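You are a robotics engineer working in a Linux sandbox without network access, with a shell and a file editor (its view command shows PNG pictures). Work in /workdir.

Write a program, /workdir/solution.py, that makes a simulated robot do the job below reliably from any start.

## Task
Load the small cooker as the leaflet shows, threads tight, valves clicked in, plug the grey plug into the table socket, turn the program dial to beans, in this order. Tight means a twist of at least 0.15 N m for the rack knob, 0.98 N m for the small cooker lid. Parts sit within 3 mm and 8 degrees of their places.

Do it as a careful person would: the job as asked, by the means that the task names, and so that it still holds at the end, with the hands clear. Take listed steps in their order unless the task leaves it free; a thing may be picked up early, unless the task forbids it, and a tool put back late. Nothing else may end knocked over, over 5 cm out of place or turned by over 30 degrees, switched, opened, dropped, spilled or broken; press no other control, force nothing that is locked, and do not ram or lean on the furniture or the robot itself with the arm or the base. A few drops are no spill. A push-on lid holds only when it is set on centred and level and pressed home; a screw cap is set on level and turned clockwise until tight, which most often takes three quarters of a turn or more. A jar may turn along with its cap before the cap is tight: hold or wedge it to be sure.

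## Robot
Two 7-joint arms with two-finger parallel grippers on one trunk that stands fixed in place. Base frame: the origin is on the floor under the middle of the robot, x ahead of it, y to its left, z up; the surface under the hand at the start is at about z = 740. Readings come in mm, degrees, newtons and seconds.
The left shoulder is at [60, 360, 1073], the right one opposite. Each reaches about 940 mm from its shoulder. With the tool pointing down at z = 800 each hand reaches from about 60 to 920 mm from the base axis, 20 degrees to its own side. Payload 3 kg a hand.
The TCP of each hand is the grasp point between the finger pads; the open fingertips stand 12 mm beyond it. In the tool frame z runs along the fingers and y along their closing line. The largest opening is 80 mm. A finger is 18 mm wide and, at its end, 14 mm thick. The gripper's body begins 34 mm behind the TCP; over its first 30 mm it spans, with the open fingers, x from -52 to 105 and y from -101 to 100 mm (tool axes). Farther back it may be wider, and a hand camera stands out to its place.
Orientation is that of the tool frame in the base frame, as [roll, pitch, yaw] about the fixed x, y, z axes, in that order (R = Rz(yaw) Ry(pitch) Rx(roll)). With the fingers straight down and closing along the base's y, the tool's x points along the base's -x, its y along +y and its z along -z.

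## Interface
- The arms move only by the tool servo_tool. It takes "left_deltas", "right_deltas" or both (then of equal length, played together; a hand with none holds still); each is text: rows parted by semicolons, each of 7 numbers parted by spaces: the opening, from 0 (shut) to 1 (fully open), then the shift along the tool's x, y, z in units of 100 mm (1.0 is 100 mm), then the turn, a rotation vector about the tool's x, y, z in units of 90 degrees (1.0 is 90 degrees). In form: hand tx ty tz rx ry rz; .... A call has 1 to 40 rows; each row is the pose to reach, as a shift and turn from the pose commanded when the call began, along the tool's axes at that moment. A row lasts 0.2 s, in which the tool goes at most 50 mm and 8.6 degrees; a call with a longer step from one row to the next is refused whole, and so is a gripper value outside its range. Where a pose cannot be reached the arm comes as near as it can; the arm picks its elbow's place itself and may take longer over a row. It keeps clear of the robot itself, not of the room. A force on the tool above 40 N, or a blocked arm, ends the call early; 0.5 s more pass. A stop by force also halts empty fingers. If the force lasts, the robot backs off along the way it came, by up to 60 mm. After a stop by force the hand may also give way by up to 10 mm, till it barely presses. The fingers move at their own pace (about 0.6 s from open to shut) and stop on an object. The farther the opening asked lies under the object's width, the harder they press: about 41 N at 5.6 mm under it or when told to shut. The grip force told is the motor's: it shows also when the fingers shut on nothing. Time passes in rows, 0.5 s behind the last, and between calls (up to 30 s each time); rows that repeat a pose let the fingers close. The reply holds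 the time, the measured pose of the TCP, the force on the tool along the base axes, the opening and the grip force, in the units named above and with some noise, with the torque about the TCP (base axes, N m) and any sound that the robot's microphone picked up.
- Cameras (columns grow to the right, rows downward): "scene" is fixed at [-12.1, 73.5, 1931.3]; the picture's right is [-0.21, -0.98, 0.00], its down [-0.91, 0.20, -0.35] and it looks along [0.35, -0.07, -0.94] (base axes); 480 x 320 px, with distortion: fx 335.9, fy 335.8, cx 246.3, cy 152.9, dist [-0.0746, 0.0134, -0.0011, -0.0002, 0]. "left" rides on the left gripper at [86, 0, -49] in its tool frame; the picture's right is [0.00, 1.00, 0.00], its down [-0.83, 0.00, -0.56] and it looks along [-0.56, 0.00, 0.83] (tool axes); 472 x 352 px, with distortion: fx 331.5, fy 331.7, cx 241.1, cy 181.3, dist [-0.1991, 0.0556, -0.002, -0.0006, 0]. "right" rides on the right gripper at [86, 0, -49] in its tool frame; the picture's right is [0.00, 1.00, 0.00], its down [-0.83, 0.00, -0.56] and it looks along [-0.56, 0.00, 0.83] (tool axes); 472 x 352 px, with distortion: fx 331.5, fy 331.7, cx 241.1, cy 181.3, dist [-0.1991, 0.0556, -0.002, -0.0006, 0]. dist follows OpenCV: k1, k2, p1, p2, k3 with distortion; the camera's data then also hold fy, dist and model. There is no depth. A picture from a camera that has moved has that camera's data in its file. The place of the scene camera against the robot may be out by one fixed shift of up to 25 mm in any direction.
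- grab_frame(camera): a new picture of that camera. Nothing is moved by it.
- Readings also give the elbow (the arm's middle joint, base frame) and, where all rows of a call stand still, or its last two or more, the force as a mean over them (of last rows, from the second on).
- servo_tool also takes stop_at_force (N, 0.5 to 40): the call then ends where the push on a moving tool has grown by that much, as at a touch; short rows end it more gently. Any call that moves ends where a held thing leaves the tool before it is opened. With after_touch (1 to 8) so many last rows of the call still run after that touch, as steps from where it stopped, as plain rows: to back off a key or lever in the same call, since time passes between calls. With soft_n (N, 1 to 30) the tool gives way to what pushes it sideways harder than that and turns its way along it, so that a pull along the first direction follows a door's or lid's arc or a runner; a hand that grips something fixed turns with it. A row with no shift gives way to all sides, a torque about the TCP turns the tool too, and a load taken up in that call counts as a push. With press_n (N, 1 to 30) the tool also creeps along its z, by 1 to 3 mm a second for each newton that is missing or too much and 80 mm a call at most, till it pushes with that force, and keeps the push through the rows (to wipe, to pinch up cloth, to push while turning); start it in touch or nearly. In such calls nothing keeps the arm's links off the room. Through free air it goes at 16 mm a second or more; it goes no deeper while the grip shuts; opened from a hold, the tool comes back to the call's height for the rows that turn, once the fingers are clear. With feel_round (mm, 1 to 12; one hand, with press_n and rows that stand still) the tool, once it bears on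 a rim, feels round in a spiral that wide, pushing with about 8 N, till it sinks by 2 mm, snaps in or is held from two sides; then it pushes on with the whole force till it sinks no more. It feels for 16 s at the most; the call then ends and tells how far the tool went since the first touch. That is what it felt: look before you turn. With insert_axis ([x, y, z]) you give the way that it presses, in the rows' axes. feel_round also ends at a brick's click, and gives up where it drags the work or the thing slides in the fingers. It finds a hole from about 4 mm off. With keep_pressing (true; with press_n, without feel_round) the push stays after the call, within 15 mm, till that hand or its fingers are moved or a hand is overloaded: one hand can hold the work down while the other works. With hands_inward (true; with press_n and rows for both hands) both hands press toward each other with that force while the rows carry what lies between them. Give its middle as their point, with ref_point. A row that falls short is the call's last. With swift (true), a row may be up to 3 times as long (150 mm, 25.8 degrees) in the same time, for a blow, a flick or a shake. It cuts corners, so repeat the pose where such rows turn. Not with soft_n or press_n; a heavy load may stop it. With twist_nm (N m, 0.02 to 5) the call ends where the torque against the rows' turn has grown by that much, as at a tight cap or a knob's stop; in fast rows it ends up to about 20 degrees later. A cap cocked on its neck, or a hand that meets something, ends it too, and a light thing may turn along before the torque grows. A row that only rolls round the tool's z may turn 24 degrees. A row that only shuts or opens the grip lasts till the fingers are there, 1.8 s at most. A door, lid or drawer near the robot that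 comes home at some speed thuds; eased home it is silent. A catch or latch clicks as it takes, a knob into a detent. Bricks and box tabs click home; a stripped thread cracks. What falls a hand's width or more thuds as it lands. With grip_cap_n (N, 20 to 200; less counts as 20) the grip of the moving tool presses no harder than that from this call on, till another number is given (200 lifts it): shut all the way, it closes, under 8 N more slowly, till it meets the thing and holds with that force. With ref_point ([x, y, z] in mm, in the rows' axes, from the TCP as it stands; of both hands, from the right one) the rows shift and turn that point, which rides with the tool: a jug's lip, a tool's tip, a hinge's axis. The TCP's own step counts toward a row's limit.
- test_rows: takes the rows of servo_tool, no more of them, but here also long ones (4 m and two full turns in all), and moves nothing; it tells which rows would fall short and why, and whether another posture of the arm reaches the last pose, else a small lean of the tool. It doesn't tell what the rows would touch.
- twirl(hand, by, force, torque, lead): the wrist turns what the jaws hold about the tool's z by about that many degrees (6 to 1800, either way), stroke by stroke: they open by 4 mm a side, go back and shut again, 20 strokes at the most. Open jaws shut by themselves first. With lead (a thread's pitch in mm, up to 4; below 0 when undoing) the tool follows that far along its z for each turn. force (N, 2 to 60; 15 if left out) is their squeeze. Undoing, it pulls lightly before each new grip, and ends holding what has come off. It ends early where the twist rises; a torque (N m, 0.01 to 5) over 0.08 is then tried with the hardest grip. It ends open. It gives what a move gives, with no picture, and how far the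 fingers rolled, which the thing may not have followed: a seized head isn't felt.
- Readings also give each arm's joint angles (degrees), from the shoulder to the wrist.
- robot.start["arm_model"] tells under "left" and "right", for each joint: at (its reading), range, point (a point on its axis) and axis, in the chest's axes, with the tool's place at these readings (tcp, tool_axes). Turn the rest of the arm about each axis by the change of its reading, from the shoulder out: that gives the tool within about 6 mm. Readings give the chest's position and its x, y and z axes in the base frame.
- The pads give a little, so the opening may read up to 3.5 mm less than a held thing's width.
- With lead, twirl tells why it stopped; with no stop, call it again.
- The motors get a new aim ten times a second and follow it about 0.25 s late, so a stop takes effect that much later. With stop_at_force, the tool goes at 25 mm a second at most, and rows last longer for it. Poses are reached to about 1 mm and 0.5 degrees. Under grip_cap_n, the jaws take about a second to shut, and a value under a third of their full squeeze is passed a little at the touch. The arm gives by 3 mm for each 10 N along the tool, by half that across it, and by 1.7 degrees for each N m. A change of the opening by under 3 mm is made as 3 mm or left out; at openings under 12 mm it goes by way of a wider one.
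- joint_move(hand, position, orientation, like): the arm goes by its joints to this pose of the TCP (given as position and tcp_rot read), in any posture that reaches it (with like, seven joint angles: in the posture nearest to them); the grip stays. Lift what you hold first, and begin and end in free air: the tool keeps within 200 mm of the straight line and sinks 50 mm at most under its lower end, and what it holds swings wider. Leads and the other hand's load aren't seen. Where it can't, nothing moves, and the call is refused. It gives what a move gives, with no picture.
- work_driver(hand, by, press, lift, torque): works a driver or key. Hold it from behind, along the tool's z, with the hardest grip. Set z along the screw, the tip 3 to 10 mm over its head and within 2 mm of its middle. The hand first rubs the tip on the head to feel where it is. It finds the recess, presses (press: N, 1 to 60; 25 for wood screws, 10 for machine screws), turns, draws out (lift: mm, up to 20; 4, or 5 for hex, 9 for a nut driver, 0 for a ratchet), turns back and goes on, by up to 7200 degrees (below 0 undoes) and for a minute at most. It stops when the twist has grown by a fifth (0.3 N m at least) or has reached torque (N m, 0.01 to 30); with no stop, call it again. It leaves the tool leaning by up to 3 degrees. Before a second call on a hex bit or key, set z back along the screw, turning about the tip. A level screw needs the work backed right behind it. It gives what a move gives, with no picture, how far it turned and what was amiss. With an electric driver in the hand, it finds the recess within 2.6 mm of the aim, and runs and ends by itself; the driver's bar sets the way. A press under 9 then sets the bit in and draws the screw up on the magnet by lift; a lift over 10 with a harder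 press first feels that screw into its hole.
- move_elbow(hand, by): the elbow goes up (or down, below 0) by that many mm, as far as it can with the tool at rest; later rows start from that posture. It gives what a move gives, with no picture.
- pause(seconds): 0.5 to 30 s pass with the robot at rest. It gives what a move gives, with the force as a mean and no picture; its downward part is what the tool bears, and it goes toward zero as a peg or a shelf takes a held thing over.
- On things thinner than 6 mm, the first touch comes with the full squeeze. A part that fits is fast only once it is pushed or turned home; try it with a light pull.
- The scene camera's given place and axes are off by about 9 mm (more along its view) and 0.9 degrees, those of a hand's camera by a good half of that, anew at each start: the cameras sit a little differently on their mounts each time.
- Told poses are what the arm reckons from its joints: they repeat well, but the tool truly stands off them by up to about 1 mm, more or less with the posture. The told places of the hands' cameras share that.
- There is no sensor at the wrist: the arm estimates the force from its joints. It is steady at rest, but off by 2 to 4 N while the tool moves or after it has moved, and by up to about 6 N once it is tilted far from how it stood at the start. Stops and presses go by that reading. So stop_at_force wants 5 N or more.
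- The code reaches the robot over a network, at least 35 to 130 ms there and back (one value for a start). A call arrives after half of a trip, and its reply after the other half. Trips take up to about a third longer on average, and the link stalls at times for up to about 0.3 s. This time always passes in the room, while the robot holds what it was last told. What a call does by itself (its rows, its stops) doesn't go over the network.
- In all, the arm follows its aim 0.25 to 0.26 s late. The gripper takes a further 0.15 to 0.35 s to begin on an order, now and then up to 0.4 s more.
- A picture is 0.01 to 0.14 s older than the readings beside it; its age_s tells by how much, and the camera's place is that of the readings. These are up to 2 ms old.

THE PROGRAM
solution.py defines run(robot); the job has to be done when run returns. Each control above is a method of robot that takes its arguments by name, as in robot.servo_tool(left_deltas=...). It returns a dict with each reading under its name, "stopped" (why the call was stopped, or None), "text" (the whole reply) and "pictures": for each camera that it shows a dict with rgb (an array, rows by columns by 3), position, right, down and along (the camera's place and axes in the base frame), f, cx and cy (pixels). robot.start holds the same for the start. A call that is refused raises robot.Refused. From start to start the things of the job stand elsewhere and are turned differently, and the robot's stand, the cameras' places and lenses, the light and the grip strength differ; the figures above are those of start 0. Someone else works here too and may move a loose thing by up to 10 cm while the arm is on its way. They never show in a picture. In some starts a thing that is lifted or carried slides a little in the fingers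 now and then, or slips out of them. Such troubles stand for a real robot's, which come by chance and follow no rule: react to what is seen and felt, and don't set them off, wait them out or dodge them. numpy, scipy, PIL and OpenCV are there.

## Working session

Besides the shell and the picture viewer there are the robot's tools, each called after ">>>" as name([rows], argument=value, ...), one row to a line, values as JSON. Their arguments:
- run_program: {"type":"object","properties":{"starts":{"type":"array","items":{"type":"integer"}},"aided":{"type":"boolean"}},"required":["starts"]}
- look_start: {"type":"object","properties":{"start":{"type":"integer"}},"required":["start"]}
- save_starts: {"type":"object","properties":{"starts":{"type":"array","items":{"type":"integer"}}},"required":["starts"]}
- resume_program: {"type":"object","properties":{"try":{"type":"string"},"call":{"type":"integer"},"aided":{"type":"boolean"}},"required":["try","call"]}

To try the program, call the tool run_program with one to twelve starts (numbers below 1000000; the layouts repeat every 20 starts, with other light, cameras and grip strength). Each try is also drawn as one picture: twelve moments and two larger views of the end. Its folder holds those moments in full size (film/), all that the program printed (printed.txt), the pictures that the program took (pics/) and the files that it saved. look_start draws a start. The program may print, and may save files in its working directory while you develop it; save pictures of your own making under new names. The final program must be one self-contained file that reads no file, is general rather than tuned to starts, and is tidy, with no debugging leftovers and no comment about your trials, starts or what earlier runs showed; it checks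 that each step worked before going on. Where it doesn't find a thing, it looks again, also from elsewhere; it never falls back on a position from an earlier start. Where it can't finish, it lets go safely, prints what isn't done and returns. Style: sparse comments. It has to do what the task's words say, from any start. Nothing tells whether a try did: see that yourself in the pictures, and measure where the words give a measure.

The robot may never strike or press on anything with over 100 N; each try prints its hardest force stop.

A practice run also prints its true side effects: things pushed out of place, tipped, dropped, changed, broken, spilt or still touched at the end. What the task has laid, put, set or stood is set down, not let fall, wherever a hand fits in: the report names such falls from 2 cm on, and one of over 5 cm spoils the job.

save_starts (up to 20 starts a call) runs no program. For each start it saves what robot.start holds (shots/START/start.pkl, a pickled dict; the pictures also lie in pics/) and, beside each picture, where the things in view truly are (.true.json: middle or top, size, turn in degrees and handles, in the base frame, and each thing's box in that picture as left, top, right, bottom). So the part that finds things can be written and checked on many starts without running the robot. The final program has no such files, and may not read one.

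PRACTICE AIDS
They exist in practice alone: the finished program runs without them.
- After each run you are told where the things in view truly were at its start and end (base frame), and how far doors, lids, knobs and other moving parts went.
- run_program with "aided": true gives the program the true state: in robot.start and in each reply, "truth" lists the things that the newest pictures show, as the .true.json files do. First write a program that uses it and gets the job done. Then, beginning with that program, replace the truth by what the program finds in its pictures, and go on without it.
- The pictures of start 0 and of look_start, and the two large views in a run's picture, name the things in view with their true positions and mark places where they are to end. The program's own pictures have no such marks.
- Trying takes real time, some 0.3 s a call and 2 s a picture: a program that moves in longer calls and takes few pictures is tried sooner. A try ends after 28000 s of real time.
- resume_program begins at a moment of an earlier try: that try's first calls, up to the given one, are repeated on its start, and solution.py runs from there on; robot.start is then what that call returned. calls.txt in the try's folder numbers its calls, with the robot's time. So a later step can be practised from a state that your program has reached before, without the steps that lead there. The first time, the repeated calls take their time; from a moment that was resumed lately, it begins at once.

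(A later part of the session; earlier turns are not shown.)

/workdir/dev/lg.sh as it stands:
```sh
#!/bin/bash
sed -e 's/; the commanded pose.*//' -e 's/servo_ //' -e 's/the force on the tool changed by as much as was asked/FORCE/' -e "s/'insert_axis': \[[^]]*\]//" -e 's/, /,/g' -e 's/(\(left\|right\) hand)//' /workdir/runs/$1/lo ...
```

>>> run_program(starts=[54,57,59,60,61,62,63,64,65,66], aided=true)

```text
start 54: the program ran to its end; ended at 909 s after 439 calls; force stops 0; side effects: none; picture: runs/017_start54/film.png
truly, at the start (base frame, mm): small inner pot middle [572.0, 186.0, 810.0], turned -93.0 degrees; pan rack middle [278.0, 114.0, 796.0], turned 87.0 degrees; bean pan middle [488.0, 425.0, 761.0], turned 101.0 degrees; rice pan middle [280.0, 431.0, 761.0], turned -170.0 degrees; drip cup middle [371.0, -254.0, 761.0], turned 0.0 degrees; rice spoon middle [397.0, -581.0, 747.0], turned -87.0 degrees; rack knob middle [317.0, -18.0, 751.0], turned 146.0 degrees; small cooker lid middle [365.0, -410.0, 786.0], turned -90.0 degrees; steam valve middle [252.0, 225.0, 752.0], turned 68.0 degrees; grey plug middle [585.0, -494.0, 752.0], turned -90.0 degrees; table socket middle [691.0, -494.0, 787.0], turned -90.0 degrees; program dial middle [363.0, -74.0, 827.0], turned to 0.0 degrees (shut 0.0, open 210.0); leaflet middle [778.0, -74.0, 1033.0], turned -90.0 degrees; small cooker cord middle [576.0, -324.0, 748.0]; small cooker middle [488.0, -76.0, 832.0], turned -90.0 degrees
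truly, at the end (base frame, mm): drip cup middle [553.0, -190.0, 876.0], turned 28.0 degrees; rice spoon middle [428.0, 40.0, 910.0], turned 28.0 degrees; small cooker lid middle [490.0, -74.0, 972.0], turned -90.0 degrees; steam valve middle [546.0, -110.0, 986.0], turned 67.0 degrees; grey plug middle [670.0, -494.0, 787.0], turned -90.0 degrees; table socket middle [691.0, -494.0, 787.0], turned -90.0 degrees; program dial middle [363.0, -75.0, 827.0], turned to 210.0 degrees (shut 0.0, open 210.0); small cooker middle [488.0, -76.0, 832.0], turned -90.0 degrees; pin block middle [270.0, -109.0, 748.0], turned -90.0 degrees
truly, parts that move: program dial turns from 0 (shut) to 210 (open) degrees: 0 at the start, 0 to 210 on the way, 210 at the end

start 57: the program ran to its end; ended at 1402 s after 880 calls; force stops 0; side effects: none; picture: runs/017_start57/film.png
truly, at the start (base frame, mm): small inner pot middle [625.0, 302.0, 810.0], turned -102.0 degrees; pan rack middle [334.0, 276.0, 796.0], turned -86.0 degrees; bean pan middle [581.0, 541.0, 761.0], turned 165.0 degrees; rice pan middle [339.0, 500.0, 761.0], turned 116.0 degrees; drip cup middle [302.0, -82.0, 761.0], turned 30.0 degrees; rice spoon middle [438.0, -494.0, 747.0], turned -77.0 degrees; rack knob middle [259.0, 123.0, 751.0], turned 149.0 degrees; small cooker lid middle [395.0, -289.0, 786.0], turned -54.0 degrees; steam valve middle [345.0, 107.0, 752.0], turned -54.0 degrees; grey plug middle [635.0, -394.0, 752.0], turned -90.0 degrees; table socket middle [742.0, -394.0, 787.0], turned -90.0 degrees; program dial middle [413.0, 26.0, 827.0], turned to 0.0 degrees (shut 0.0, open 210.0); small cooker cord middle [626.0, -224.0, 748.0]; small cooker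 middle [538.0, 24.0, 832.0], turned -90.0 degrees; leaflet middle [828.0, 26.0, 1033.0], turned -90.0 degrees
truly, at the end (base frame, mm): drip cup middle [302.0, -82.0, 761.0], turned 30.0 degrees; rice spoon middle [438.0, -494.0, 747.0], turned -77.0 degrees; small cooker lid middle [540.0, 26.0, 972.0], turned -90.0 degrees; steam valve middle [596.0, -10.0, 986.0], turned -57.0 degrees; float valve middle [548.0, 104.0, 978.0], turned 68.0 degrees; table socket middle [742.0, -394.0, 787.0], turned -90.0 degrees; program dial middle [413.0, 26.0, 827.0], turned to 0.0 degrees (shut 0.0, open 210.0); small cooker cord middle [627.0, -224.0, 748.0]; leaflet middle [828.0, 26.0, 1033.0], turned -90.0 degrees; small cooker middle [538.0, 24.0, 832.0], turned -90.0 degrees
truly, parts that move: program dial turns from 0 (shut) to 210 (open) degrees: 0 at the start, 0 to 0 on the way, 0 at the end
retry bean pan the bean pan slipped in the hand
retry float valve the float valve was not found
retry float valve the float valve was not found
retry float valve servo_tool was refused: 32 is not a number from 1 to 30
retry float valve the float valve was not found
retry float valve the float valve was not found
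retry float valve the float valve was not found
retry float valve the float valve was not found
Stopped, as the float valve was not found. Not done: float valve, drip cup, spoon, plug, dial.

start 59: the program ran to its end; ended at 763 s after 465 calls; force stops 0; side effects: none; picture: runs/017_start59/film.png
truly, at the start (base frame, mm): small inner pot middle [632.0, 288.0, 810.0], turned -93.0 degrees; pan rack middle [407.0, 287.0, 796.0], turned -153.0 degrees; bean pan middle [698.0, 571.0, 761.0], turned 35.0 degrees; rice pan middle [397.0, 501.0, 761.0], turned -93.0 degrees; drip cup middle [322.0, 79.0, 761.0], turned -177.0 degrees; rice spoon middle [515.0, -484.0, 747.0], turned -91.0 degrees; rack knob middle [314.0, -53.0, 751.0], turned 157.0 degrees; small cooker lid middle [445.0, -289.0, 786.0], turned -54.0 degrees; steam valve middle [404.0, 64.0, 752.0], turned 169.0 degrees; grey plug middle [685.0, -394.0, 752.0], turned -90.0 degrees; table socket middle [792.0, -394.0, 787.0], turned -90.0 degrees; program dial middle [463.0, 26.0, 827.0], turned to 0.0 degrees (shut 0.0, open 210.0); leaflet middle [878.0, 26.0, 1033.0], turned -90.0 degrees; small cooker middle [588.0, 24.0, 832.0], turned -90.0 degrees; small cooker cord middle [677.0, -224.0, 748.0]
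truly, at the end (base frame, mm): rice spoon middle [527.0, 143.0, 910.0], turned 28.0 degrees; small cooker lid middle [590.0, 26.0, 972.0], turned -90.0 degrees; steam valve middle [646.0, -10.0, 986.0], turned 165.0 degrees; grey plug middle [685.0, -394.0, 752.0], turned -90.0 degrees; table socket middle [792.0, -394.0, 787.0], turned -90.0 degrees; program dial middle [463.0, 26.0, 827.0], turned to 0.0 degrees (shut 0.0, open 210.0); small cooker middle [588.0, 24.0, 832.0], turned -90.0 degrees; pin block middle [370.0, -9.0, 748.0], turned -90.0 degrees; leaflet middle [878.0, 26.0, 1033.0], turned -90.0 degrees
truly, parts that move: program dial turns from 0 (shut) to 210 (open) degrees: 0 at the start, 0 to 0 on the way, 0 at the end
retry plug the socket was not found
retry plug the right hand found no way there
retry plug the right hand found no way there
retry plug the right hand found no way there
retry plug the right hand found no way there
Stopped, as the right hand found no way there. Not done: plug, dial.

start 60: the program ran to its end; ended at 838 s after 430 calls; force stops 0; side effects: none; picture: runs/017_start60/film.png
truly, at the start (base frame, mm): small inner pot middle [577.0, 296.0, 810.0], turned -80.0 degrees; pan rack middle [324.0, 284.0, 796.0], turned -93.0 degrees; bean pan middle [578.0, 517.0, 761.0], turned -3.0 degrees; rice pan middle [304.0, 503.0, 761.0], turned -37.0 degrees; drip cup middle [307.0, 119.0, 761.0], turned -65.0 degrees; rice spoon middle [429.0, -496.0, 747.0], turned -98.0 degrees; rack knob middle [299.0, 43.0, 751.0], turned -166.0 degrees; small cooker lid middle [345.0, -289.0, 786.0], turned -54.0 degrees; steam valve middle [242.0, 111.0, 752.0], turned 151.0 degrees; float valve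 middle [430.0, 234.0, 747.0], turned -134.0 degrees; grey plug middle [585.0, -394.0, 752.0], turned -90.0 degrees; table socket middle [692.0, -394.0, 787.0], turned -90.0 degrees; program dial middle [363.0, 26.0, 827.0], turned to 0.0 degrees (shut 0.0, open 210.0); leaflet middle [778.0, 26.0, 1033.0], turned -90.0 degrees; small cooker middle [488.0, 24.0, 832.0], turned -90.0 degrees; small cooker cord middle [577.0, -224.0, 748.0]
truly, at the end (base frame, mm): drip cup middle [552.0, -91.0, 876.0], turned 28.0 degrees; rice spoon middle [429.0, -496.0, 747.0], turned -98.0 degrees; small cooker lid middle [490.0, 26.0, 972.0], turned -90.0 degrees; steam valve middle [546.0, -9.0, 986.0], turned 151.0 degrees; grey plug middle [585.0, -394.0, 752.0], turned -90.0 degrees; table socket middle [692.0, -394.0, 787.0], turned -90.0 degrees; small cooker middle [488.0, 24.0, 832.0], turned -90.0 degrees; small cooker cord middle [577.0, -224.0, 748.0]; leaflet middle [783.0, 27.0, 1033.0], turned -91.0 degrees; pin block middle [270.0, -9.0, 748.0], turned -90.0 degrees
truly, parts that move: program dial turns from 0 (shut) to 210 (open) degrees: 0 at the start, 0 to 0 on the way, 0 at the end
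retry spoon the left hand found no way there
retry spoon the left hand found no way there
retry spoon the left hand found no way there
retry spoon the left hand found no way there
retry spoon the left hand found no way there
Stopped, as the left hand found no way there. Not done: spoon, plug, dial.

start 61: the program ran to its end; ended at 830 s after 400 calls; force stops 1, the hardest at 40 N; side effects: none; picture: runs/017_start61/film.png
truly, at the start (base frame, mm): small inner pot middle [620.0, 240.0, 810.0], turned -93.0 degrees; pan rack middle [376.0, 206.0, 796.0], turned -96.0 degrees; bean pan middle [642.0, 493.0, 761.0], turned 139.0 degrees; rice pan middle [372.0, 478.0, 761.0], turned 114.0 degrees; drip cup middle [351.0, 31.0, 761.0], turned -80.0 degrees; rice spoon middle [470.0, -537.0, 747.0], turned -58.0 degrees; rack knob middle [278.0, 325.0, 751.0], turned 29.0 degrees; small cooker lid middle [401.0, -304.0, 786.0], turned -1.0 degrees; steam valve middle [383.0, -38.0, 752.0], turned -153.0 degrees; grey plug middle [635.0, -444.0, 752.0], turned -90.0 degrees; table socket middle [742.0, -444.0, 787.0], turned -90.0 degrees; program dial middle [413.0, -24.0, 827.0], turned to 0.0 degrees (shut 0.0, open 210.0); leaflet middle [828.0, -24.0, 1033.0], turned -90.0 degrees; small cooker cord middle [627.0, -274.0, 748.0]; small cooker middle [538.0, -26.0, 832.0], turned -90.0 degrees
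truly, at the end (base frame, mm): rice spoon middle [479.0, 91.0, 910.0], turned 28.0 degrees; small cooker lid middle [540.0, -24.0, 972.0], turned -90.0 degrees; steam valve middle [596.0, -59.0, 986.0], turned 167.0 degrees; grey plug middle [720.0, -444.0, 787.0], turned -90.0 degrees; table socket middle [742.0, -444.0, 787.0], turned -90.0 degrees; program dial middle [413.0, -24.0, 827.0], turned to 210.0 degrees (shut 0.0, open 210.0); small cooker middle [538.0, -26.0, 832.0], turned -90.0 degrees; pin block middle [320.0, -56.0, 748.0], turned -88.0 degrees
truly, parts that move: program dial turns from 0 (shut) to 210 (open) degrees: 0 at the start, 0 to 210 on the way, 210 at the end

start 62: the program ran to its end; ended at 834 s after 392 calls; force stops 0; side effects: none; picture: runs/017_start62/film.png
truly, at the start (base frame, mm): small inner pot middle [680.0, 189.0, 810.0], turned -93.0 degrees; pan rack middle [451.0, 198.0, 796.0], turned -180.0 degrees; bean pan middle [759.0, 440.0, 761.0], turned -57.0 degrees; rice pan middle [403.0, 422.0, 761.0], turned -149.0 degrees; drip cup middle [421.0, 45.0, 761.0], turned 62.0 degrees; rice spoon middle [562.0, -590.0, 747.0], turned -96.0 degrees; rack knob middle [320.0, 111.0, 751.0], turned 96.0 degrees; small cooker lid middle [432.0, -405.0, 786.0], turned -95.0 degrees; steam valve middle [325.0, -224.0, 752.0], turned -107.0 degrees; float valve middle [413.0, -250.0, 747.0], turned 145.0 degrees; grey plug middle [685.0, -494.0, 752.0], turned -90.0 degrees; table socket middle [792.0, -494.0, 787.0], turned -90.0 degrees; program dial middle [463.0, -74.0, 827.0], turned to 0.0 degrees (shut 0.0, open 210.0); small cooker middle [588.0, -76.0, 832.0], turned -90.0 degrees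; leaflet middle [878.0, -74.0, 1033.0], turned -90.0 degrees; small cooker cord middle [677.0, -324.0, 748.0]
truly, at the end (base frame, mm): rice spoon middle [525.0, 43.0, 910.0], turned 28.0 degrees; small cooker lid middle [590.0, -74.0, 972.0], turned -90.0 degrees; grey plug middle [770.0, -494.0, 787.0], turned -90.0 degrees; table socket middle [792.0, -494.0, 787.0], turned -90.0 degrees; program dial middle [463.0, -75.0, 827.0], turned to 210.0 degrees (shut 0.0, open 210.0); small cooker middle [588.0, -76.0, 832.0], turned -90.0 degrees; pin block middle [370.0, -109.0, 748.0], turned -90.0 degrees
truly, parts that move: program dial turns from 0 (shut) to 210 (open) degrees: 0 at the start, 0 to 210 on the way, 210 at the end

start 63: the program ran to its end; ended at 1025 s after 492 calls; force stops 0; side effects: none; picture: runs/017_start63/film.png
truly, at the start (base frame, mm): small inner pot middle [569.0, 177.0, 810.0], turned -92.0 degrees; pan rack middle [345.0, 138.0, 796.0], turned 83.0 degrees; bean pan middle [644.0, 431.0, 761.0], turned 59.0 degrees; rice pan middle [339.0, 321.0, 761.0], turned 88.0 degrees; drip cup middle [332.0, -34.0, 761.0], turned 170.0 degrees; rice spoon middle [325.0, -646.0, 747.0], turned -96.0 degrees; rack knob middle [213.0, -151.0, 751.0], turned 106.0 degrees; small cooker lid middle [345.0, -439.0, 786.0], turned -54.0 degrees; steam valve middle [338.0, -178.0, 752.0], turned -167.0 degrees; grey plug middle [585.0, -544.0, 752.0], turned -90.0 degrees; table socket middle [692.0, -544.0, 787.0], turned -90.0 degrees; program dial middle [363.0, -124.0, 827.0], turned to 0.0 degrees (shut 0.0, open 210.0); leaflet middle [778.0, -124.0, 1033.0], turned -90.0 degrees; small cooker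 middle [488.0, -126.0, 832.0], turned -90.0 degrees; small cooker cord middle [577.0, -374.0, 748.0]; pin block middle [270.0, -159.0, 748.0], turned -90.0 degrees
truly, at the end (base frame, mm): rice spoon middle [427.0, -7.0, 910.0], turned 28.0 degrees; small cooker lid middle [490.0, -124.0, 972.0], turned -90.0 degrees; grey plug middle [670.0, -544.0, 787.0], turned -90.0 degrees; table socket middle [692.0, -544.0, 787.0], turned -90.0 degrees; program dial middle [363.0, -124.0, 827.0], turned to 210.0 degrees (shut 0.0, open 210.0); small cooker middle [488.0, -126.0, 832.0], turned -90.0 degrees; pin block middle [270.0, -159.0, 748.0], turned -90.0 degrees
truly, parts that move: program dial turns from 0 (shut) to 210 (open) degrees: 0 at the start, 0 to 210 on the way, 210 at the end
retry spoon the spoon slipped in the hand
retry spoon the spoon slipped in the hand

start 64: the program ran to its end; ended at 871 s after 431 calls; force stops 0; side effects: none; picture: runs/017_start64/film.png
truly, at the start (base frame, mm): small inner pot middle [611.0, 245.0, 810.0], turned -87.0 degrees; pan rack middle [331.0, 263.0, 796.0], turned 49.0 degrees; bean pan middle [562.0, 472.0, 761.0], turned -15.0 degrees; rice pan middle [353.0, 493.0, 761.0], turned 98.0 degrees; drip cup middle [329.0, -145.0, 761.0], turned 175.0 degrees; rice spoon middle [487.0, -541.0, 747.0], turned -65.0 degrees; rack knob middle [469.0, 239.0, 751.0], turned -168.0 degrees; small cooker lid middle [390.0, -313.0, 786.0], turned -176.0 degrees; steam valve middle [377.0, -13.0, 752.0], turned -16.0 degrees; grey plug middle [635.0, -444.0, 752.0], turned -90.0 degrees; table socket middle [742.0, -444.0, 787.0], turned -90.0 degrees; program dial middle [413.0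, -24.0, 827.0], turned to 0.0 degrees (shut 0.0, open 210.0); leaflet middle [828.0, -24.0, 1033.0], turned -90.0 degrees; small cooker middle [538.0, -26.0, 832.0], turned -90.0 degrees; small cooker cord middle [627.0, -274.0, 748.0]
truly, at the end (base frame, mm): drip cup middle [603.0, -142.0, 876.0], turned -152.0 degrees; rice spoon middle [479.0, 90.0, 910.0], turned 28.0 degrees; small cooker lid middle [540.0, -24.0, 972.0], turned -90.0 degrees; steam valve middle [596.0, -60.0, 986.0], turned -4.0 degrees; grey plug middle [720.0, -444.0, 787.0], turned -90.0 degrees; table socket middle [742.0, -444.0, 787.0], turned -90.0 degrees; program dial middle [413.0, -24.0, 827.0], turned to 210.0 degrees (shut 0.0, open 210.0); small cooker middle [538.0, -26.0, 832.0], turned -90.0 degrees
truly, parts that move: program dial turns from 0 (shut) to 210 (open) degrees: 0 at the start, 0 to 210 on the way, 210 at the end

start 65: the program ran to its end; ended at 829 s after 364 calls; force stops 0; side effects: none; picture: runs/017_start65/film.png
truly, at the start (base frame, mm): small inner pot middle [752.0, 249.0, 810.0], turned -88.0 degrees; pan rack middle [537.0, 251.0, 796.0], turned -6.0 degrees; bean pan middle [681.0, 486.0, 761.0], turned 138.0 degrees; rice pan middle [409.0, 499.0, 761.0], turned -52.0 degrees; drip cup middle [382.0, 110.0, 761.0], turned 23.0 degrees; rice spoon middle [569.0, -526.0, 747.0], turned -82.0 degrees; rack knob middle [459.0, 124.0, 751.0], turned 70.0 degrees; small cooker lid middle [492.0, -335.0, 786.0], turned -79.0 degrees; steam valve middle [474.0, 44.0, 752.0], turned -30.0 degrees; grey plug middle [735.0, -444.0, 752.0], turned -90.0 degrees; table socket middle [842.0, -444.0, 787.0], turned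 -90.0 degrees; program dial middle [513.0, -24.0, 827.0], turned to 0.0 degrees (shut 0.0, open 210.0); small cooker middle [638.0, -26.0, 832.0], turned -90.0 degrees; small cooker cord middle [727.0, -274.0, 748.0]; leaflet middle [928.0, -24.0, 1033.0], turned -90.0 degrees; pin block middle [420.0, -59.0, 748.0], turned -90.0 degrees
truly, at the end (base frame, mm): rice spoon middle [576.0, 93.0, 910.0], turned 28.0 degrees; small cooker lid middle [640.0, -24.0, 972.0], turned -89.0 degrees; steam valve middle [696.0, -59.0, 986.0], turned -27.0 degrees; grey plug middle [820.0, -444.0, 787.0], turned -90.0 degrees; table socket middle [842.0, -444.0, 787.0], turned -90.0 degrees; program dial middle [513.0, -25.0, 827.0], turned to 210.0 degrees (shut 0.0, open 210.0); small cooker middle [638.0, -26.0, 832.0], turned -90.0 degrees
truly, parts that move: program dial turns from 0 (shut) to 210 (open) degrees: 0 at the start, 0 to 210 on the way, 210 at the end

start 66: the program did not end by itself; ended at 54 s after 45 calls; force stops 0; side effects: none; picture: runs/017_start66/film.png
truly, at the start (base frame, mm): small inner pot middle [603.0, 246.0, 810.0], turned -90.0 degrees; pan rack middle [377.0, 213.0, 796.0], turned -4.0 degrees; bean pan middle [582.0, 457.0, 761.0], turned 175.0 degrees; rice pan middle [372.0, 460.0, 761.0], turned -108.0 degrees; drip cup middle [379.0, -167.0, 761.0], turned 123.0 degrees; rice spoon middle [476.0, -558.0, 747.0], turned -103.0 degrees; rack knob middle [360.0, 23.0, 751.0], turned 33.0 degrees; small cooker lid middle [391.0, -345.0, 786.0], turned 91.0 degrees; steam valve middle [299.0, 101.0, 752.0], turned 109.0 degrees; grey plug middle [635.0, -444.0, 752.0], turned -90.0 degrees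; table socket middle [742.0, -444.0, 787.0], turned -90.0 degrees; program dial middle [413.0, -24.0, 827.0], turned to 0.0 degrees (shut 0.0, open 210.0); leaflet middle [828.0, -24.0, 1033.0], turned -90.0 degrees; small cooker cord middle [627.0, -274.0, 748.0]; small cooker middle [538.0, -26.0, 832.0], turned -90.0 degrees
truly, at the end (base frame, mm): small inner pot middle [603.0, 246.0, 810.0], turned -90.0 degrees; pan rack middle [377.0, 213.0, 796.0], turned -4.0 degrees; bean pan middle [582.0, 457.0, 761.0], turned 175.0 degrees; rice pan middle [372.0, 460.0, 761.0], turned -108.0 degrees; drip cup middle [379.0, -167.0, 761.0], turned 123.0 degrees; rice spoon middle [476.0, -558.0, 747.0], turned -103.0 degrees; rack knob middle [360.0, 23.0, 751.0], turned 33.0 degrees; small cooker lid middle [391.0, -345.0, 786.0], turned 91.0 degrees; steam valve middle [299.0, 101.0, 752.0], turned 109.0 degrees; float valve middle [389.0, -49.0, 747.0], turned 168.0 degrees; grey plug middle [635.0, -444.0, 752.0], turned -90.0 degrees; table socket middle [742.0, -444.0, 787.0], turned -90.0 degrees; program dial middle [413.0, -24.0, 827.0], turned to 0.0 degrees (shut 0.0, open 210.0); small cooker middle [538.0, -26.0, 832.0], turned -90.0 degrees; leaflet middle [828.0, -24.0, 1033.0], turned -90.0 degrees; pin block middle [320.0, -59.0, 748.0], turned -90.0 degrees
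truly, parts that move: program dial turns from 0 (shut) to 210 (open) degrees: 0 at the start, 0 to 0 on the way, 0 at the end
```

```bash
cd /workdir && cat runs/017_start66/printed.txt | tail -20; dev/lg.sh 017_start66 260 | tail -32; ls runs/017_start66; tail -5 runs/017_start66/calls.txt
```

```text
   look 012_surve l
#14 t15 l  p[483.8,460.0,1181.1] r[-179.9,-34.1,-180.0] F[-2.5,-0.8,3.3] M[0.12,-0.51,-0.07] gap 79.9 q[0,0,-11,100,-6,113,-11] 
   look 015_surve l
#17 t17 l  p[400.1,600.0,1150.2] r[-179.9,0.2,-145.3] F[-0.4,0.5,0.4] M[0.06,0.06,-0.04] gap 79.9 q[-13,-28,-19,133,-9,73,7] 
#19 t20 r  p[484.4,-460.0,1181.6] r[179.8,-34.0,-179.9] F[-0.9,-0.3,1.7] M[0.06,-0.05,0.11] gap 79.9 q[-1,0,-9,100,-6,113,-11] 
   look 020_surve r
#22 t22 r  p[483.2,-446.1,1200.3] r[180.0,-0.9,-169.9] F[-0.2,0.8,1.1] M[-0.14,-0.09,0.02] gap 79.9 q[0,-23,-9,123,-4,81,-18] 
   look 023_surve r
#25 t25 r  p[482.9,-143.5,1194.8] r[-179.9,-3.9,170.0] F[-1.1,0.7,0.0] M[-0.13,0.01,0.17] gap 79.9 q[9,-14,16,115,6,82,33] 
#26 t26 r  p[480.4,-144.4,1194.9] r[-179.9,-3.9,170.0] F[0.5,0.2,1.7] M[-0.04,0.16,0.13] gap 79.9 q[9,-15,16,115,6,82,33] 
   look 027_surve r
#29 t29 r  p[479.9,-97.0,1185.9] r[179.6,-28.9,-140.0] F[-1.1,-0.5,0.8] M[0.24,-0.14,0.19] gap 79.9 q[16,9,20,89,-5,112,-5] 
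   look 030_surve r
   LOCATE cooker 0.33 
#32 t36 r  p[337.2,26.9,1116.2] r[180.0,-0.8,154.9] F[-0.9,-0.2,1.1] M[0.04,-0.07,0.12] gap 79.9 q[18,-17,33,127,11,68,71] 
   look 033_surve r
#35 t40 r  p[476.0,-130.7,1144.1] r[179.8,-4.0,-105.0] F[-1.4,-0.5,-0.9] M[0.01,-0.18,0.22] gap 79.9 q[21,-13,8,122,-1,74,-46] 
   look 036_surve r
#38 t44 r  p[400.3,-599.9,1150.1] r[-179.8,-0.1,145.0] F[-1.1,-0.1,1.2] M[-0.03,-0.16,0.07] gap 79.9 q[-18,-27,-15,133,-7,73,6] 
#40 t49 l  p[339.3,-80.2,1115.2] r[179.9,-1.0,-154.8] F[-0.5,0.4,-0.3] M[0.05,-0.03,-0.02] gap 79.9 q[8,-9,47,119,8,68,77] 
#41 t50 l  p[338.4,-79.4,1116.8] r[-180.0,-1.0,-154.8] F[-0.3,0.5,-0.5] M[-0.02,0.04,-0.12] gap 79.9 q[8,-10,47,119,8,68,76] 
   look 042_surve l
#44 t54 l  p[475.9,76.2,1144.0] r[-179.9,-4.0,104.8] F[-1.5,-0.1,0.4] M[0.13,-0.18,0.04] gap 79.9 q[10,-9,24,117,1,75,-42] 
   look 045_surve l
   LOCATE leaflet 0.76 
   LOCATE pot 0.87 
   LOCATE lid 0.71 
   LOCATE bean pan 0.76 
   LOCATE rice pan 0.81 
   LOCATE rack 0.75 
   LOCATE socket 0.65 
   LOCATE spoon 0.91 
005_surve.pkl
008_surve.pkl
012_surve.pkl
015_surve.pkl
020_surve.pkl
023_surve.pkl
027_surve.pkl
030_surve.pkl
033_surve.pkl
036_surve.pkl
042_surve.pkl
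045_surve.pkl
calls.txt
film
film.png
log.txt
pics
printed.txt
solution.py
41 49.7 s servo_tool
42 49.8 s grab_frame
43 50.0 s test_rows
44 53.7 s servo_tool
45 53.8 s grab_frame
```

```bash
cd /workdir && dev/lg.sh 017_start60 240 | awk '/STEP drip/,0' | head -90
```

```text
STEP drip cup real 1761 cpu 79
PLAN drip cup right 16.5 [305.3 121.1 781.5] [551.3 -91.1 895.5] 40
#319 test l (row 26: joint 2,7 at its end (1 is at the shoulder); short by 5.0 mm and 76.0 degrees; another posture of the arm reaches the last pose)
#320 test l (row 27: joint 2,7 at its end (1 is at the shoulder); short by 5.0 mm and 76.0 degrees; another posture of the arm reaches the last pose)
#321 test l (row 26: joint 2,7 at its end (1 is at the shoulder); short by 6.0 mm and 76.0 degrees; another posture of the arm reaches the last pose)
#323 t737 l  p[520.3,71.7,1190.2] r[179.2,65.6,28.3] F[-2.5,-0.6,2.9] M[-0.01,-0.42,0.14] gap 25.4 q[7,23,9,81,46,121,-126] 
#324 t740 joint_ l  p[399.5,600.2,1189.6] r[-179.9,0.2,-145.1] F[0.4,0.4,1.4] M[0.1,-0.15,0.2] gap 25.4 q[-32,-26,-2,128,-1,78,1] 
#326 t742 l  p[400.1,599.7,1150.6] r[179.8,-0.2,-144.9] F[0.2,-0.5,1.3] M[0.17,-0.05,0.11] gap 25.4 q[-32,-26,-2,133,-1,73,1] 
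#327 test r (row 19: joint 2,7 at its end (1 is at the shoulder); short by 13.0 mm and 89.0 degrees; another posture of the arm reaches the last pose)
#328 test r (row 20: joint 2,7 at its end (1 is at the shoulder); short by 7.0 mm and 91.0 degrees; another posture of the arm reaches the last pose)
#329 test r (row 20: joint 2,7 at its end (1 is at the shoulder); short by 7.0 mm and 91.0 degrees; another posture of the arm reaches the last pose)
#331 t744 r  p[399.8,-600.1,1190.4] r[179.9,0.1,145.0] F[0.0,-2.2,-0.5] M[0.14,0.02,-0.15] gap 57.6 q[-30,-26,-4,128,-2,78,2] 
#332 t748 joint_ r  p[379.5,101.1,1189.6] r[179.6,-40.0,26.7] F[-1.7,-2.3,-2.6] M[0.32,-0.18,-0.1] gap 57.6 q[57,-16,1,130,-35,36,-125] 
#333 test r (row 22: joint 5,6 at its end (1 is at the shoulder); short by 11.0 mm and 88.0 degrees; another posture of the arm reaches the last pose)
#334 test r (row 22: joint 5,6 at its end (1 is at the shoulder); short by 11.0 mm and 88.0 degrees; another posture of the arm reaches the last pose)
#335 test r (row 22: joint 5,6 at its end (1 is at the shoulder); short by 11.0 mm and 88.0 degrees; another posture of the arm reaches the last pose)
#336 test r (row 23: joint 5,6 at its end (1 is at the shoulder); short by 11.0 mm and 88.0 degrees; another posture of the arm reaches the last pose)
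#337 t750 joint_ r  p[500.2,-69.4,1190.2] r[179.8,-40.0,26.8] F[-0.3,-0.8,-2.6] M[0.32,-0.11,-0.15] gap 57.6 q[68,-28,-32,138,-40,30,-144] 
#338 test r (row 24: joint 5,6 at its end (1 is at the shoulder); short by 11.0 mm and 88.0 degrees; another posture of the arm reaches the last pose)
#339 test r (row 26: joint 5,6 at its end (1 is at the shoulder); short by 11.0 mm and 88.0 degrees; another posture of the arm reaches the last pose)
#340 test r (row 25: joint 5,6 at its end (1 is at the shoulder); short by 11.0 mm and 88.0 degrees; another posture of the arm reaches the last pose)
#341 test r (row 27: joint 5,6 at its end (1 is at the shoulder); short by 11.0 mm and 88.0 degrees; another posture of the arm reaches the last pose)
#342 t752 joint_ r  p[500.4,-69.5,1190.2] r[-179.9,0.0,26.7] F[-0.4,-1.4,-2.2] M[0.17,0.07,-0.29] gap 57.6 q[65,-8,-30,108,-4,78,-170] 
#343 test r (row 24: joint 2,7 at its end (1 is at the shoulder); short by 10.0 mm and 72.0 degrees; another posture of the arm reaches the last pose)
#344 test r (row 25: joint 2,7 at its end (1 is at the shoulder); short by 10.0 mm and 72.0 degrees; another posture of the arm reaches the last pose)
#345 test r (row 26: joint 2,7 at its end (1 is at the shoulder); short by 10.0 mm and 72.0 degrees; another posture of the arm reaches the last pose)
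#346 test r (row 25: joint 2,7 at its end (1 is at the shoulder); short by 10.0 mm and 72.0 degrees; another posture of the arm reaches the last pose)
#347 test r (row 24: joint 2,7 at its end (1 is at the shoulder); short by 10.0 mm and 72.0 degrees; another posture of the arm reaches the last pose)
#348 test r (row 25: joint 2,7 at its end (1 is at the shoulder); short by 10.0 mm and 72.0 degrees; another posture of the arm reaches the last pose)
#349 test r (row 26: joint 2,7 at its end (1 is at the shoulder); short by 10.0 mm and 72.0 degrees; another posture of the arm reaches the last pose)
#350 test r (row 25: joint 2,7 at its end (1 is at the shoulder); short by 10.0 mm and 72.0 degrees; another posture of the arm reaches the last pose)
TAKE FAILED
PLAN drip cup left 14.1 [305.3 121.1 774. ] [550. 330. 774.] 25
#351 test r (row 25: joint 2,7 at its end (1 is at the shoulder); short by 7.0 mm and 121.0 degrees; another posture of the arm reaches the last pose)
#352 test r (row 25: joint 2,7 at its end (1 is at the shoulder); short by 8.0 mm and 123.0 degrees; another posture of the arm reaches the last pose)
#353 test r (row 25: joint 2,7 at its end (1 is at the shoulder); short by 7.0 mm and 115.0 degrees; another posture of the arm reaches the last pose)
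#354 t760 joint_ r  p[400.4,-599.8,1190.2] r[-179.8,-0.1,144.9] F[-0.1,-1.2,-1.3] M[0.12,0.03,-0.22] gap 57.6 q[-30,-26,-4,128,-2,79,2] 
#356 t761 r  p[399.5,-600.5,1150.1] r[179.6,0.2,144.9] F[0.8,-2.7,-0.4] M[0.22,0.07,0.0] gap 57.6 q[-30,-26,-5,133,-2,72,2] 
#358 t763 l  p[400.2,599.7,1189.9] r[179.8,-0.2,-144.9] F[0.6,-0.2,1.3] M[0.09,0.02,0.31] gap 42.4 q[-32,-26,-2,127,-1,79,1] 
TAKE FAILED
PLAN drip cup left 14.6 [305.3 121.1 774. ] [550. 330. 774.] 25
TAKE FAILED
PLAN drip cup left 11.7 [305.3 121.1 777. ] [490. 390. 777.] 45
#359 test l (row 25: joint 2,4 at its end (1 is at the shoulder); short by 7.0 mm and 121.0 degrees; another posture of the arm reaches the last pose)
#360 test l (row 25: joint 2,4,7 at its end (1 is at the shoulder); short by 7.0 mm and 98.0 degrees; another posture of the arm reaches the last pose)
#361 test l (row 25: joint 4 at its end (1 is at the shoulder); short by 8.0 mm and 132.0 degrees; another posture of the arm reaches the last pose)
#362 t776 joint_ l  p[380.1,98.7,1190.1] r[-180.0,-45.1,26.6] F[1.6,3.3,1.5] M[-0.12,0.36,-0.03] gap 42.4 q[84,-35,-20,139,-57,84,-74] 
#364 t780 l  p[260.1,99.5,826.4] r[-179.9,-45.1,26.5] F[1.2,2.3,1.3] M[-0.04,0.21,0.35] gap 58.4 q[87,6,-18,159,-70,47,-21] 
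   look 365_drip l
   REFIT drip cup True rate 0.74 share 1.00 moved [ 1.6 -0.5  0. ] at [306.9 120.6 740. ] err [-0.1  1.6  0. ] yaw 115.5/-65 tilt 0.0/0
#366 t781 l  p[286.2,110.6,799.5] r[179.8,-45.0,25.6] F[0.7,2.0,1.5] M[0.0,0.04,0.34] gap 58.4 q[83,12,-20,158,-79,42,-16] 
#367 t783 l {'stop_at_force': 9} p[307.2,120.5,776.6] r[179.8,-45.0,25.6] F[0.9,2.1,2.1] M[-0.13,0.08,0.21] gap 58.4 q[84,18,-25,155,-85,38,-12] 
#368 t785 l {'grip_cap_n': 25} p[307.2,120.4,776.7] r[-179.8,-44.7,25.3] F[1.0,2.4,1.7] M[-0.1,0.07,0.24] gap 39.6 q[84,18,-25,155,-84,37,-13] 
#369 t787 l  p[307.8,120.9,837.1] r[-179.8,-44.7,25.3] F[0.3,2.7,2.4] M[-0.06,0.15,-0.04] gap 39.6 q[83,3,-25,160,-79,44,-24] 
#371 t792 l  p[489.5,389.6,811.9] r[179.6,-45.1,90.3] F[0.6,0.5,2.6] M[0.09,0.22,0.38] gap 39.6 q[56,27,-46,142,-44,37,-38] 
#372 t794 l {'stop_at_force': 7} p[490.0,389.4,777.0] r[-179.7,-44.8,89.8] F[1.3,0.2,2.7] M[0.01,0.06,0.33] gap 39.6 q[53,33,-42,141,-43,33,-37] stopped in row 11 : FORCE
#373 t796 l  p[490.3,389.7,778.5] r[-179.7,-44.8,89.8] F[1.1,-0.1,1.3] M[0.1,0.13,0.39] gap 39.6 q[53,33,-42,141,-43,33,-37] 
#374 t797 l  p[490.3,389.7,778.5] r[-179.7,-44.8,89.8] F[1.1,-0.1,1.4] M[0.09,0.12,0.38] gap 53.6 q[53,33,-42,141,-43,33,-37] 
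#375 t798 l  p[489.8,340.3,827.8] r[-179.7,-44.8,89.7] F[0.2,0.2,1.8] M[0.19,-0.12,0.08] gap 53.6 q[58,23,-42,140,-40,45,-38] 
   look 376_drip l
   REFIT drip cup True rate 0.75 share 1.00 moved [-0.3  1.1  0. ] at [489.7 391.1 740.3] err [-1.3  2.1  0.3] yaw -179.7/0 tilt 0.3/0
PLAN drip cup left 11.9 [489.7 390.9 780.3] [551.3 -91.1 894. ] 30
#378 t801 l  p[489.9,356.1,840.9] r[-179.8,-30.3,90.3] F[0.4,0.7,1.5] M[0.09,-0.05,0.22] gap 57.6 q[51,14,-42,146,-37,35,-48] 
   look 379_drip l
   REFIT drip cup True rate 0.75 share 1.00 moved [-0.2 -1.3  0. ] at [489.5 389.8 740.3] err [-1.5  0.8  0.3] yaw -179.6/0 tilt 0.3/0
#380 t802 l  p[489.6,373.7,808.2] r[179.6,-30.2,90.6] F[1.1,0.8,2.3] M[-0.13,0.25,0.31] gap 57.6 q[48,21,-41,146,-37,28,-47] 
#381 t805 l {'stop_at_force': 9} p[489.4,389.0,780.2] r[-179.8,-30.4,90.3] F[1.8,0.3,1.9] M[0.05,0.16,0.36] gap 57.6 q[44,27,-40,145,-36,23,-48] 
#382 t806 l {'grip_cap_n': 25} p[489.3,389.0,780.3] r[-179.8,-30.4,90.3] F[1.7,0.3,2.0] M[0.05,0.16,0.37] gap 39.6 q[44,27,-40,145,-36,23,-48] 
#383 t808 l  p[489.4,389.1,839.8] r[-179.8,-30.4,90.3] F[0.8,0.3,1.7] M[0.1,0.01,-0.14] gap 39.6 q[50,15,-46,147,-39,32,-50] 
#384 test l (row 17: the arm is stretched; short by 17.0 mm and 1.0 degrees; another posture of the arm reaches the last pose)
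#386 t812 l  p[489.0,389.4,1190.1] r[-179.8,-30.4,90.3] F[0.8,0.7,1.3] M[0.02,0.22,0.19] gap 39.6 q[52,-28,-34,125,-43,92,-64] 
#388 t818 l  p[552.0,-92.1,946.7] r[179.7,-30.1,118.4] F[0.2,-0.7,2.0] M[0.12,-0.07,0.22] gap 39.6 q[48,52,-4,56,-6,101,-17] 
#389 t819 l  p[551.5,-91.6,921.7] r[-179.9,-30.4,118.2] F[0.1,-1.1,2.0] M[0.17,0.03,0.15] gap 39.6 q[48,53,-4,58,-6,99,-17] 
#390 t820 l {'stop_at_force': 6} p[551.6,-91.9,915.2] r[-179.9,-30.4,118.2] F[-0.3,-1.9,3.2] M[0.26,-0.18,0.24] gap 39.6 q[48,53,-4,58,-6,98,-17] stopped in row 4 : FORCE
#391 t827 l {'press_n': 10,'feel_round': 4} p[553.9,-90.1,895.4] r[-180.0,-30.4,118.3] F[-0.3,-1.2,4.3] M[0.07,-0.03,0.32] gap 39.6 q[47,54,-4,58,-6,96,-17] the left tool went since the first touch: [1.9,1.9,-19.9] | stopped in row 5 : it s
#392 t828 l  p[553.8,-90.1,895.3] r[-180.0,-30.4,118.3] F[-0.3,-1.3,2.8] M[0.1,-0.01,0.32] gap 53.6 q[47,54,-4,58,-6,96,-17] 
#393 t829 l  p[565.7,-111.6,937.4] r[-180.0,-30.3,118.3] F[1.5,-0.7,2.3] M[0.06,0.05,0.16] gap 53.6 q[47,70,-4,24,-6,115,-18] 
   look 394_drip l
   REFIT drip cup True rate 0.72 share 0.83 moved [0.6 1.4 0.9] at [551.9 -89.7 854.9] err [-0.1  1.3 -0.1] yaw 27.9/28 tilt 0.0/0
STEP spoon real 2060 cpu 96
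PLAN spoon right 19.6 [ 408.5 -492.   756. ] [420.4 153.5 929.6] 20
#395 test l (row 1: the arm is stretched; short by 20.0 mm and 0.0 degrees; another posture of the arm reaches the last pose)
#396 test l (row 1: the arm is stretched; short by 20.0 mm and 0.0 degrees; another posture of the arm reaches the last pose)
#397 test l (row 1: the arm is stretched; short by 20.0 mm and 0.0 degrees; another posture of the arm reaches the last pose)
#398 test l (row 1: the arm is stretched; short by 20.0 mm and 0.0 degrees; another posture of the arm reaches the last pose)
#399 test l (row 1: the arm is stretched; short by 20.0 mm and 0.0 degrees; another posture of the arm reaches the last pose)
#400 test l (row 1: the arm is stretched; short by 20.0 mm and 0.0 degrees; another posture of the arm reaches the last pose)
FAILURE the left hand found no way there
#401 test l (row 1: the arm is stretched; short by 20.0 mm and 0.0 degrees; another posture of the arm reaches the last pose)
#402 test l (row 1: the arm is stretched; short by 20.0 mm and 0.0 degrees; another posture of the arm reaches the last pose)
```

```bash
cd /workdir && ls -la --time-style=full-iso runs/017_start66 runs/017_start65 | grep -E "log|calls|005_|045_|film.png"; for s in 54 57 59 60 61 62 63 64 65; do echo $s $(ls -la --time-style=full-iso runs/017_start$s/005_surve.pkl runs/017_start$s/log.txt | awk '{print $7}') $(tail -1 runs/017_start$s/log.txt); done; dev/lg.sh 017_start66 | grep STEP; free -m; dmesg 2>/dev/null | tail -3
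```

```text
-rw-r--r--  1 agent agent  501494 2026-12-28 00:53:31.422661727 +0000 005_surve.pkl
-rw-r--r--  1 agent agent    8095 1970-01-01 00:00:00.000000000 +0000 calls.txt
-rw-r--r--  1 agent agent 1558258 1970-01-01 00:00:00.000000000 +0000 film.png
-rw-r--r--  1 agent agent   50225 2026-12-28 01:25:44.814941068 +0000 log.txt
-rw-r--r--  1 agent agent  501615 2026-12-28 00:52:41.823615403 +0000 005_surve.pkl
-rw-r--r--  1 agent agent  501908 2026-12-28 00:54:06.254452361 +0000 045_surve.pkl
-rw-r--r--  1 agent agent     912 1970-01-01 00:00:00.000000000 +0000 calls.txt
-rw-r--r--  1 agent agent 1427587 1970-01-01 00:00:00.000000000 +0000 film.png
-rw-r--r--  1 agent agent    3100 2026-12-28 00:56:06.205424328 +0000 log.txt
54 00:52:43.221416910 01:28:27.256220876 END real 2151 cpu 90
57 00:51:54.621415133 01:37:14.224264206 END real 2729 cpu 108
59 00:51:50.433648696 01:22:17.048960632 END real 1834 cpu 95
60 00:53:29.406664067 01:28:11.136165806 END real 2092 cpu 101
61 00:51:53.968633126 01:26:54.005491864 END real 2109 cpu 96
62 00:52:38.226777588 01:27:57.678397529 END real 2124 cpu 89
63 00:52:40.361416805 01:31:09.271488879 END real 2314 cpu 93
64 00:51:54.060911340 01:27:26.353711386 END real 2141 cpu 101
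65 00:53:31.422661727 01:25:44.814941068 END real 1942 cpu 85
STEP survey real 0 cpu 1
               total        used        free      shared  buff/cache   available
Mem:            3984         359        3403          13         447        3625
Swap:              0           0           0
```

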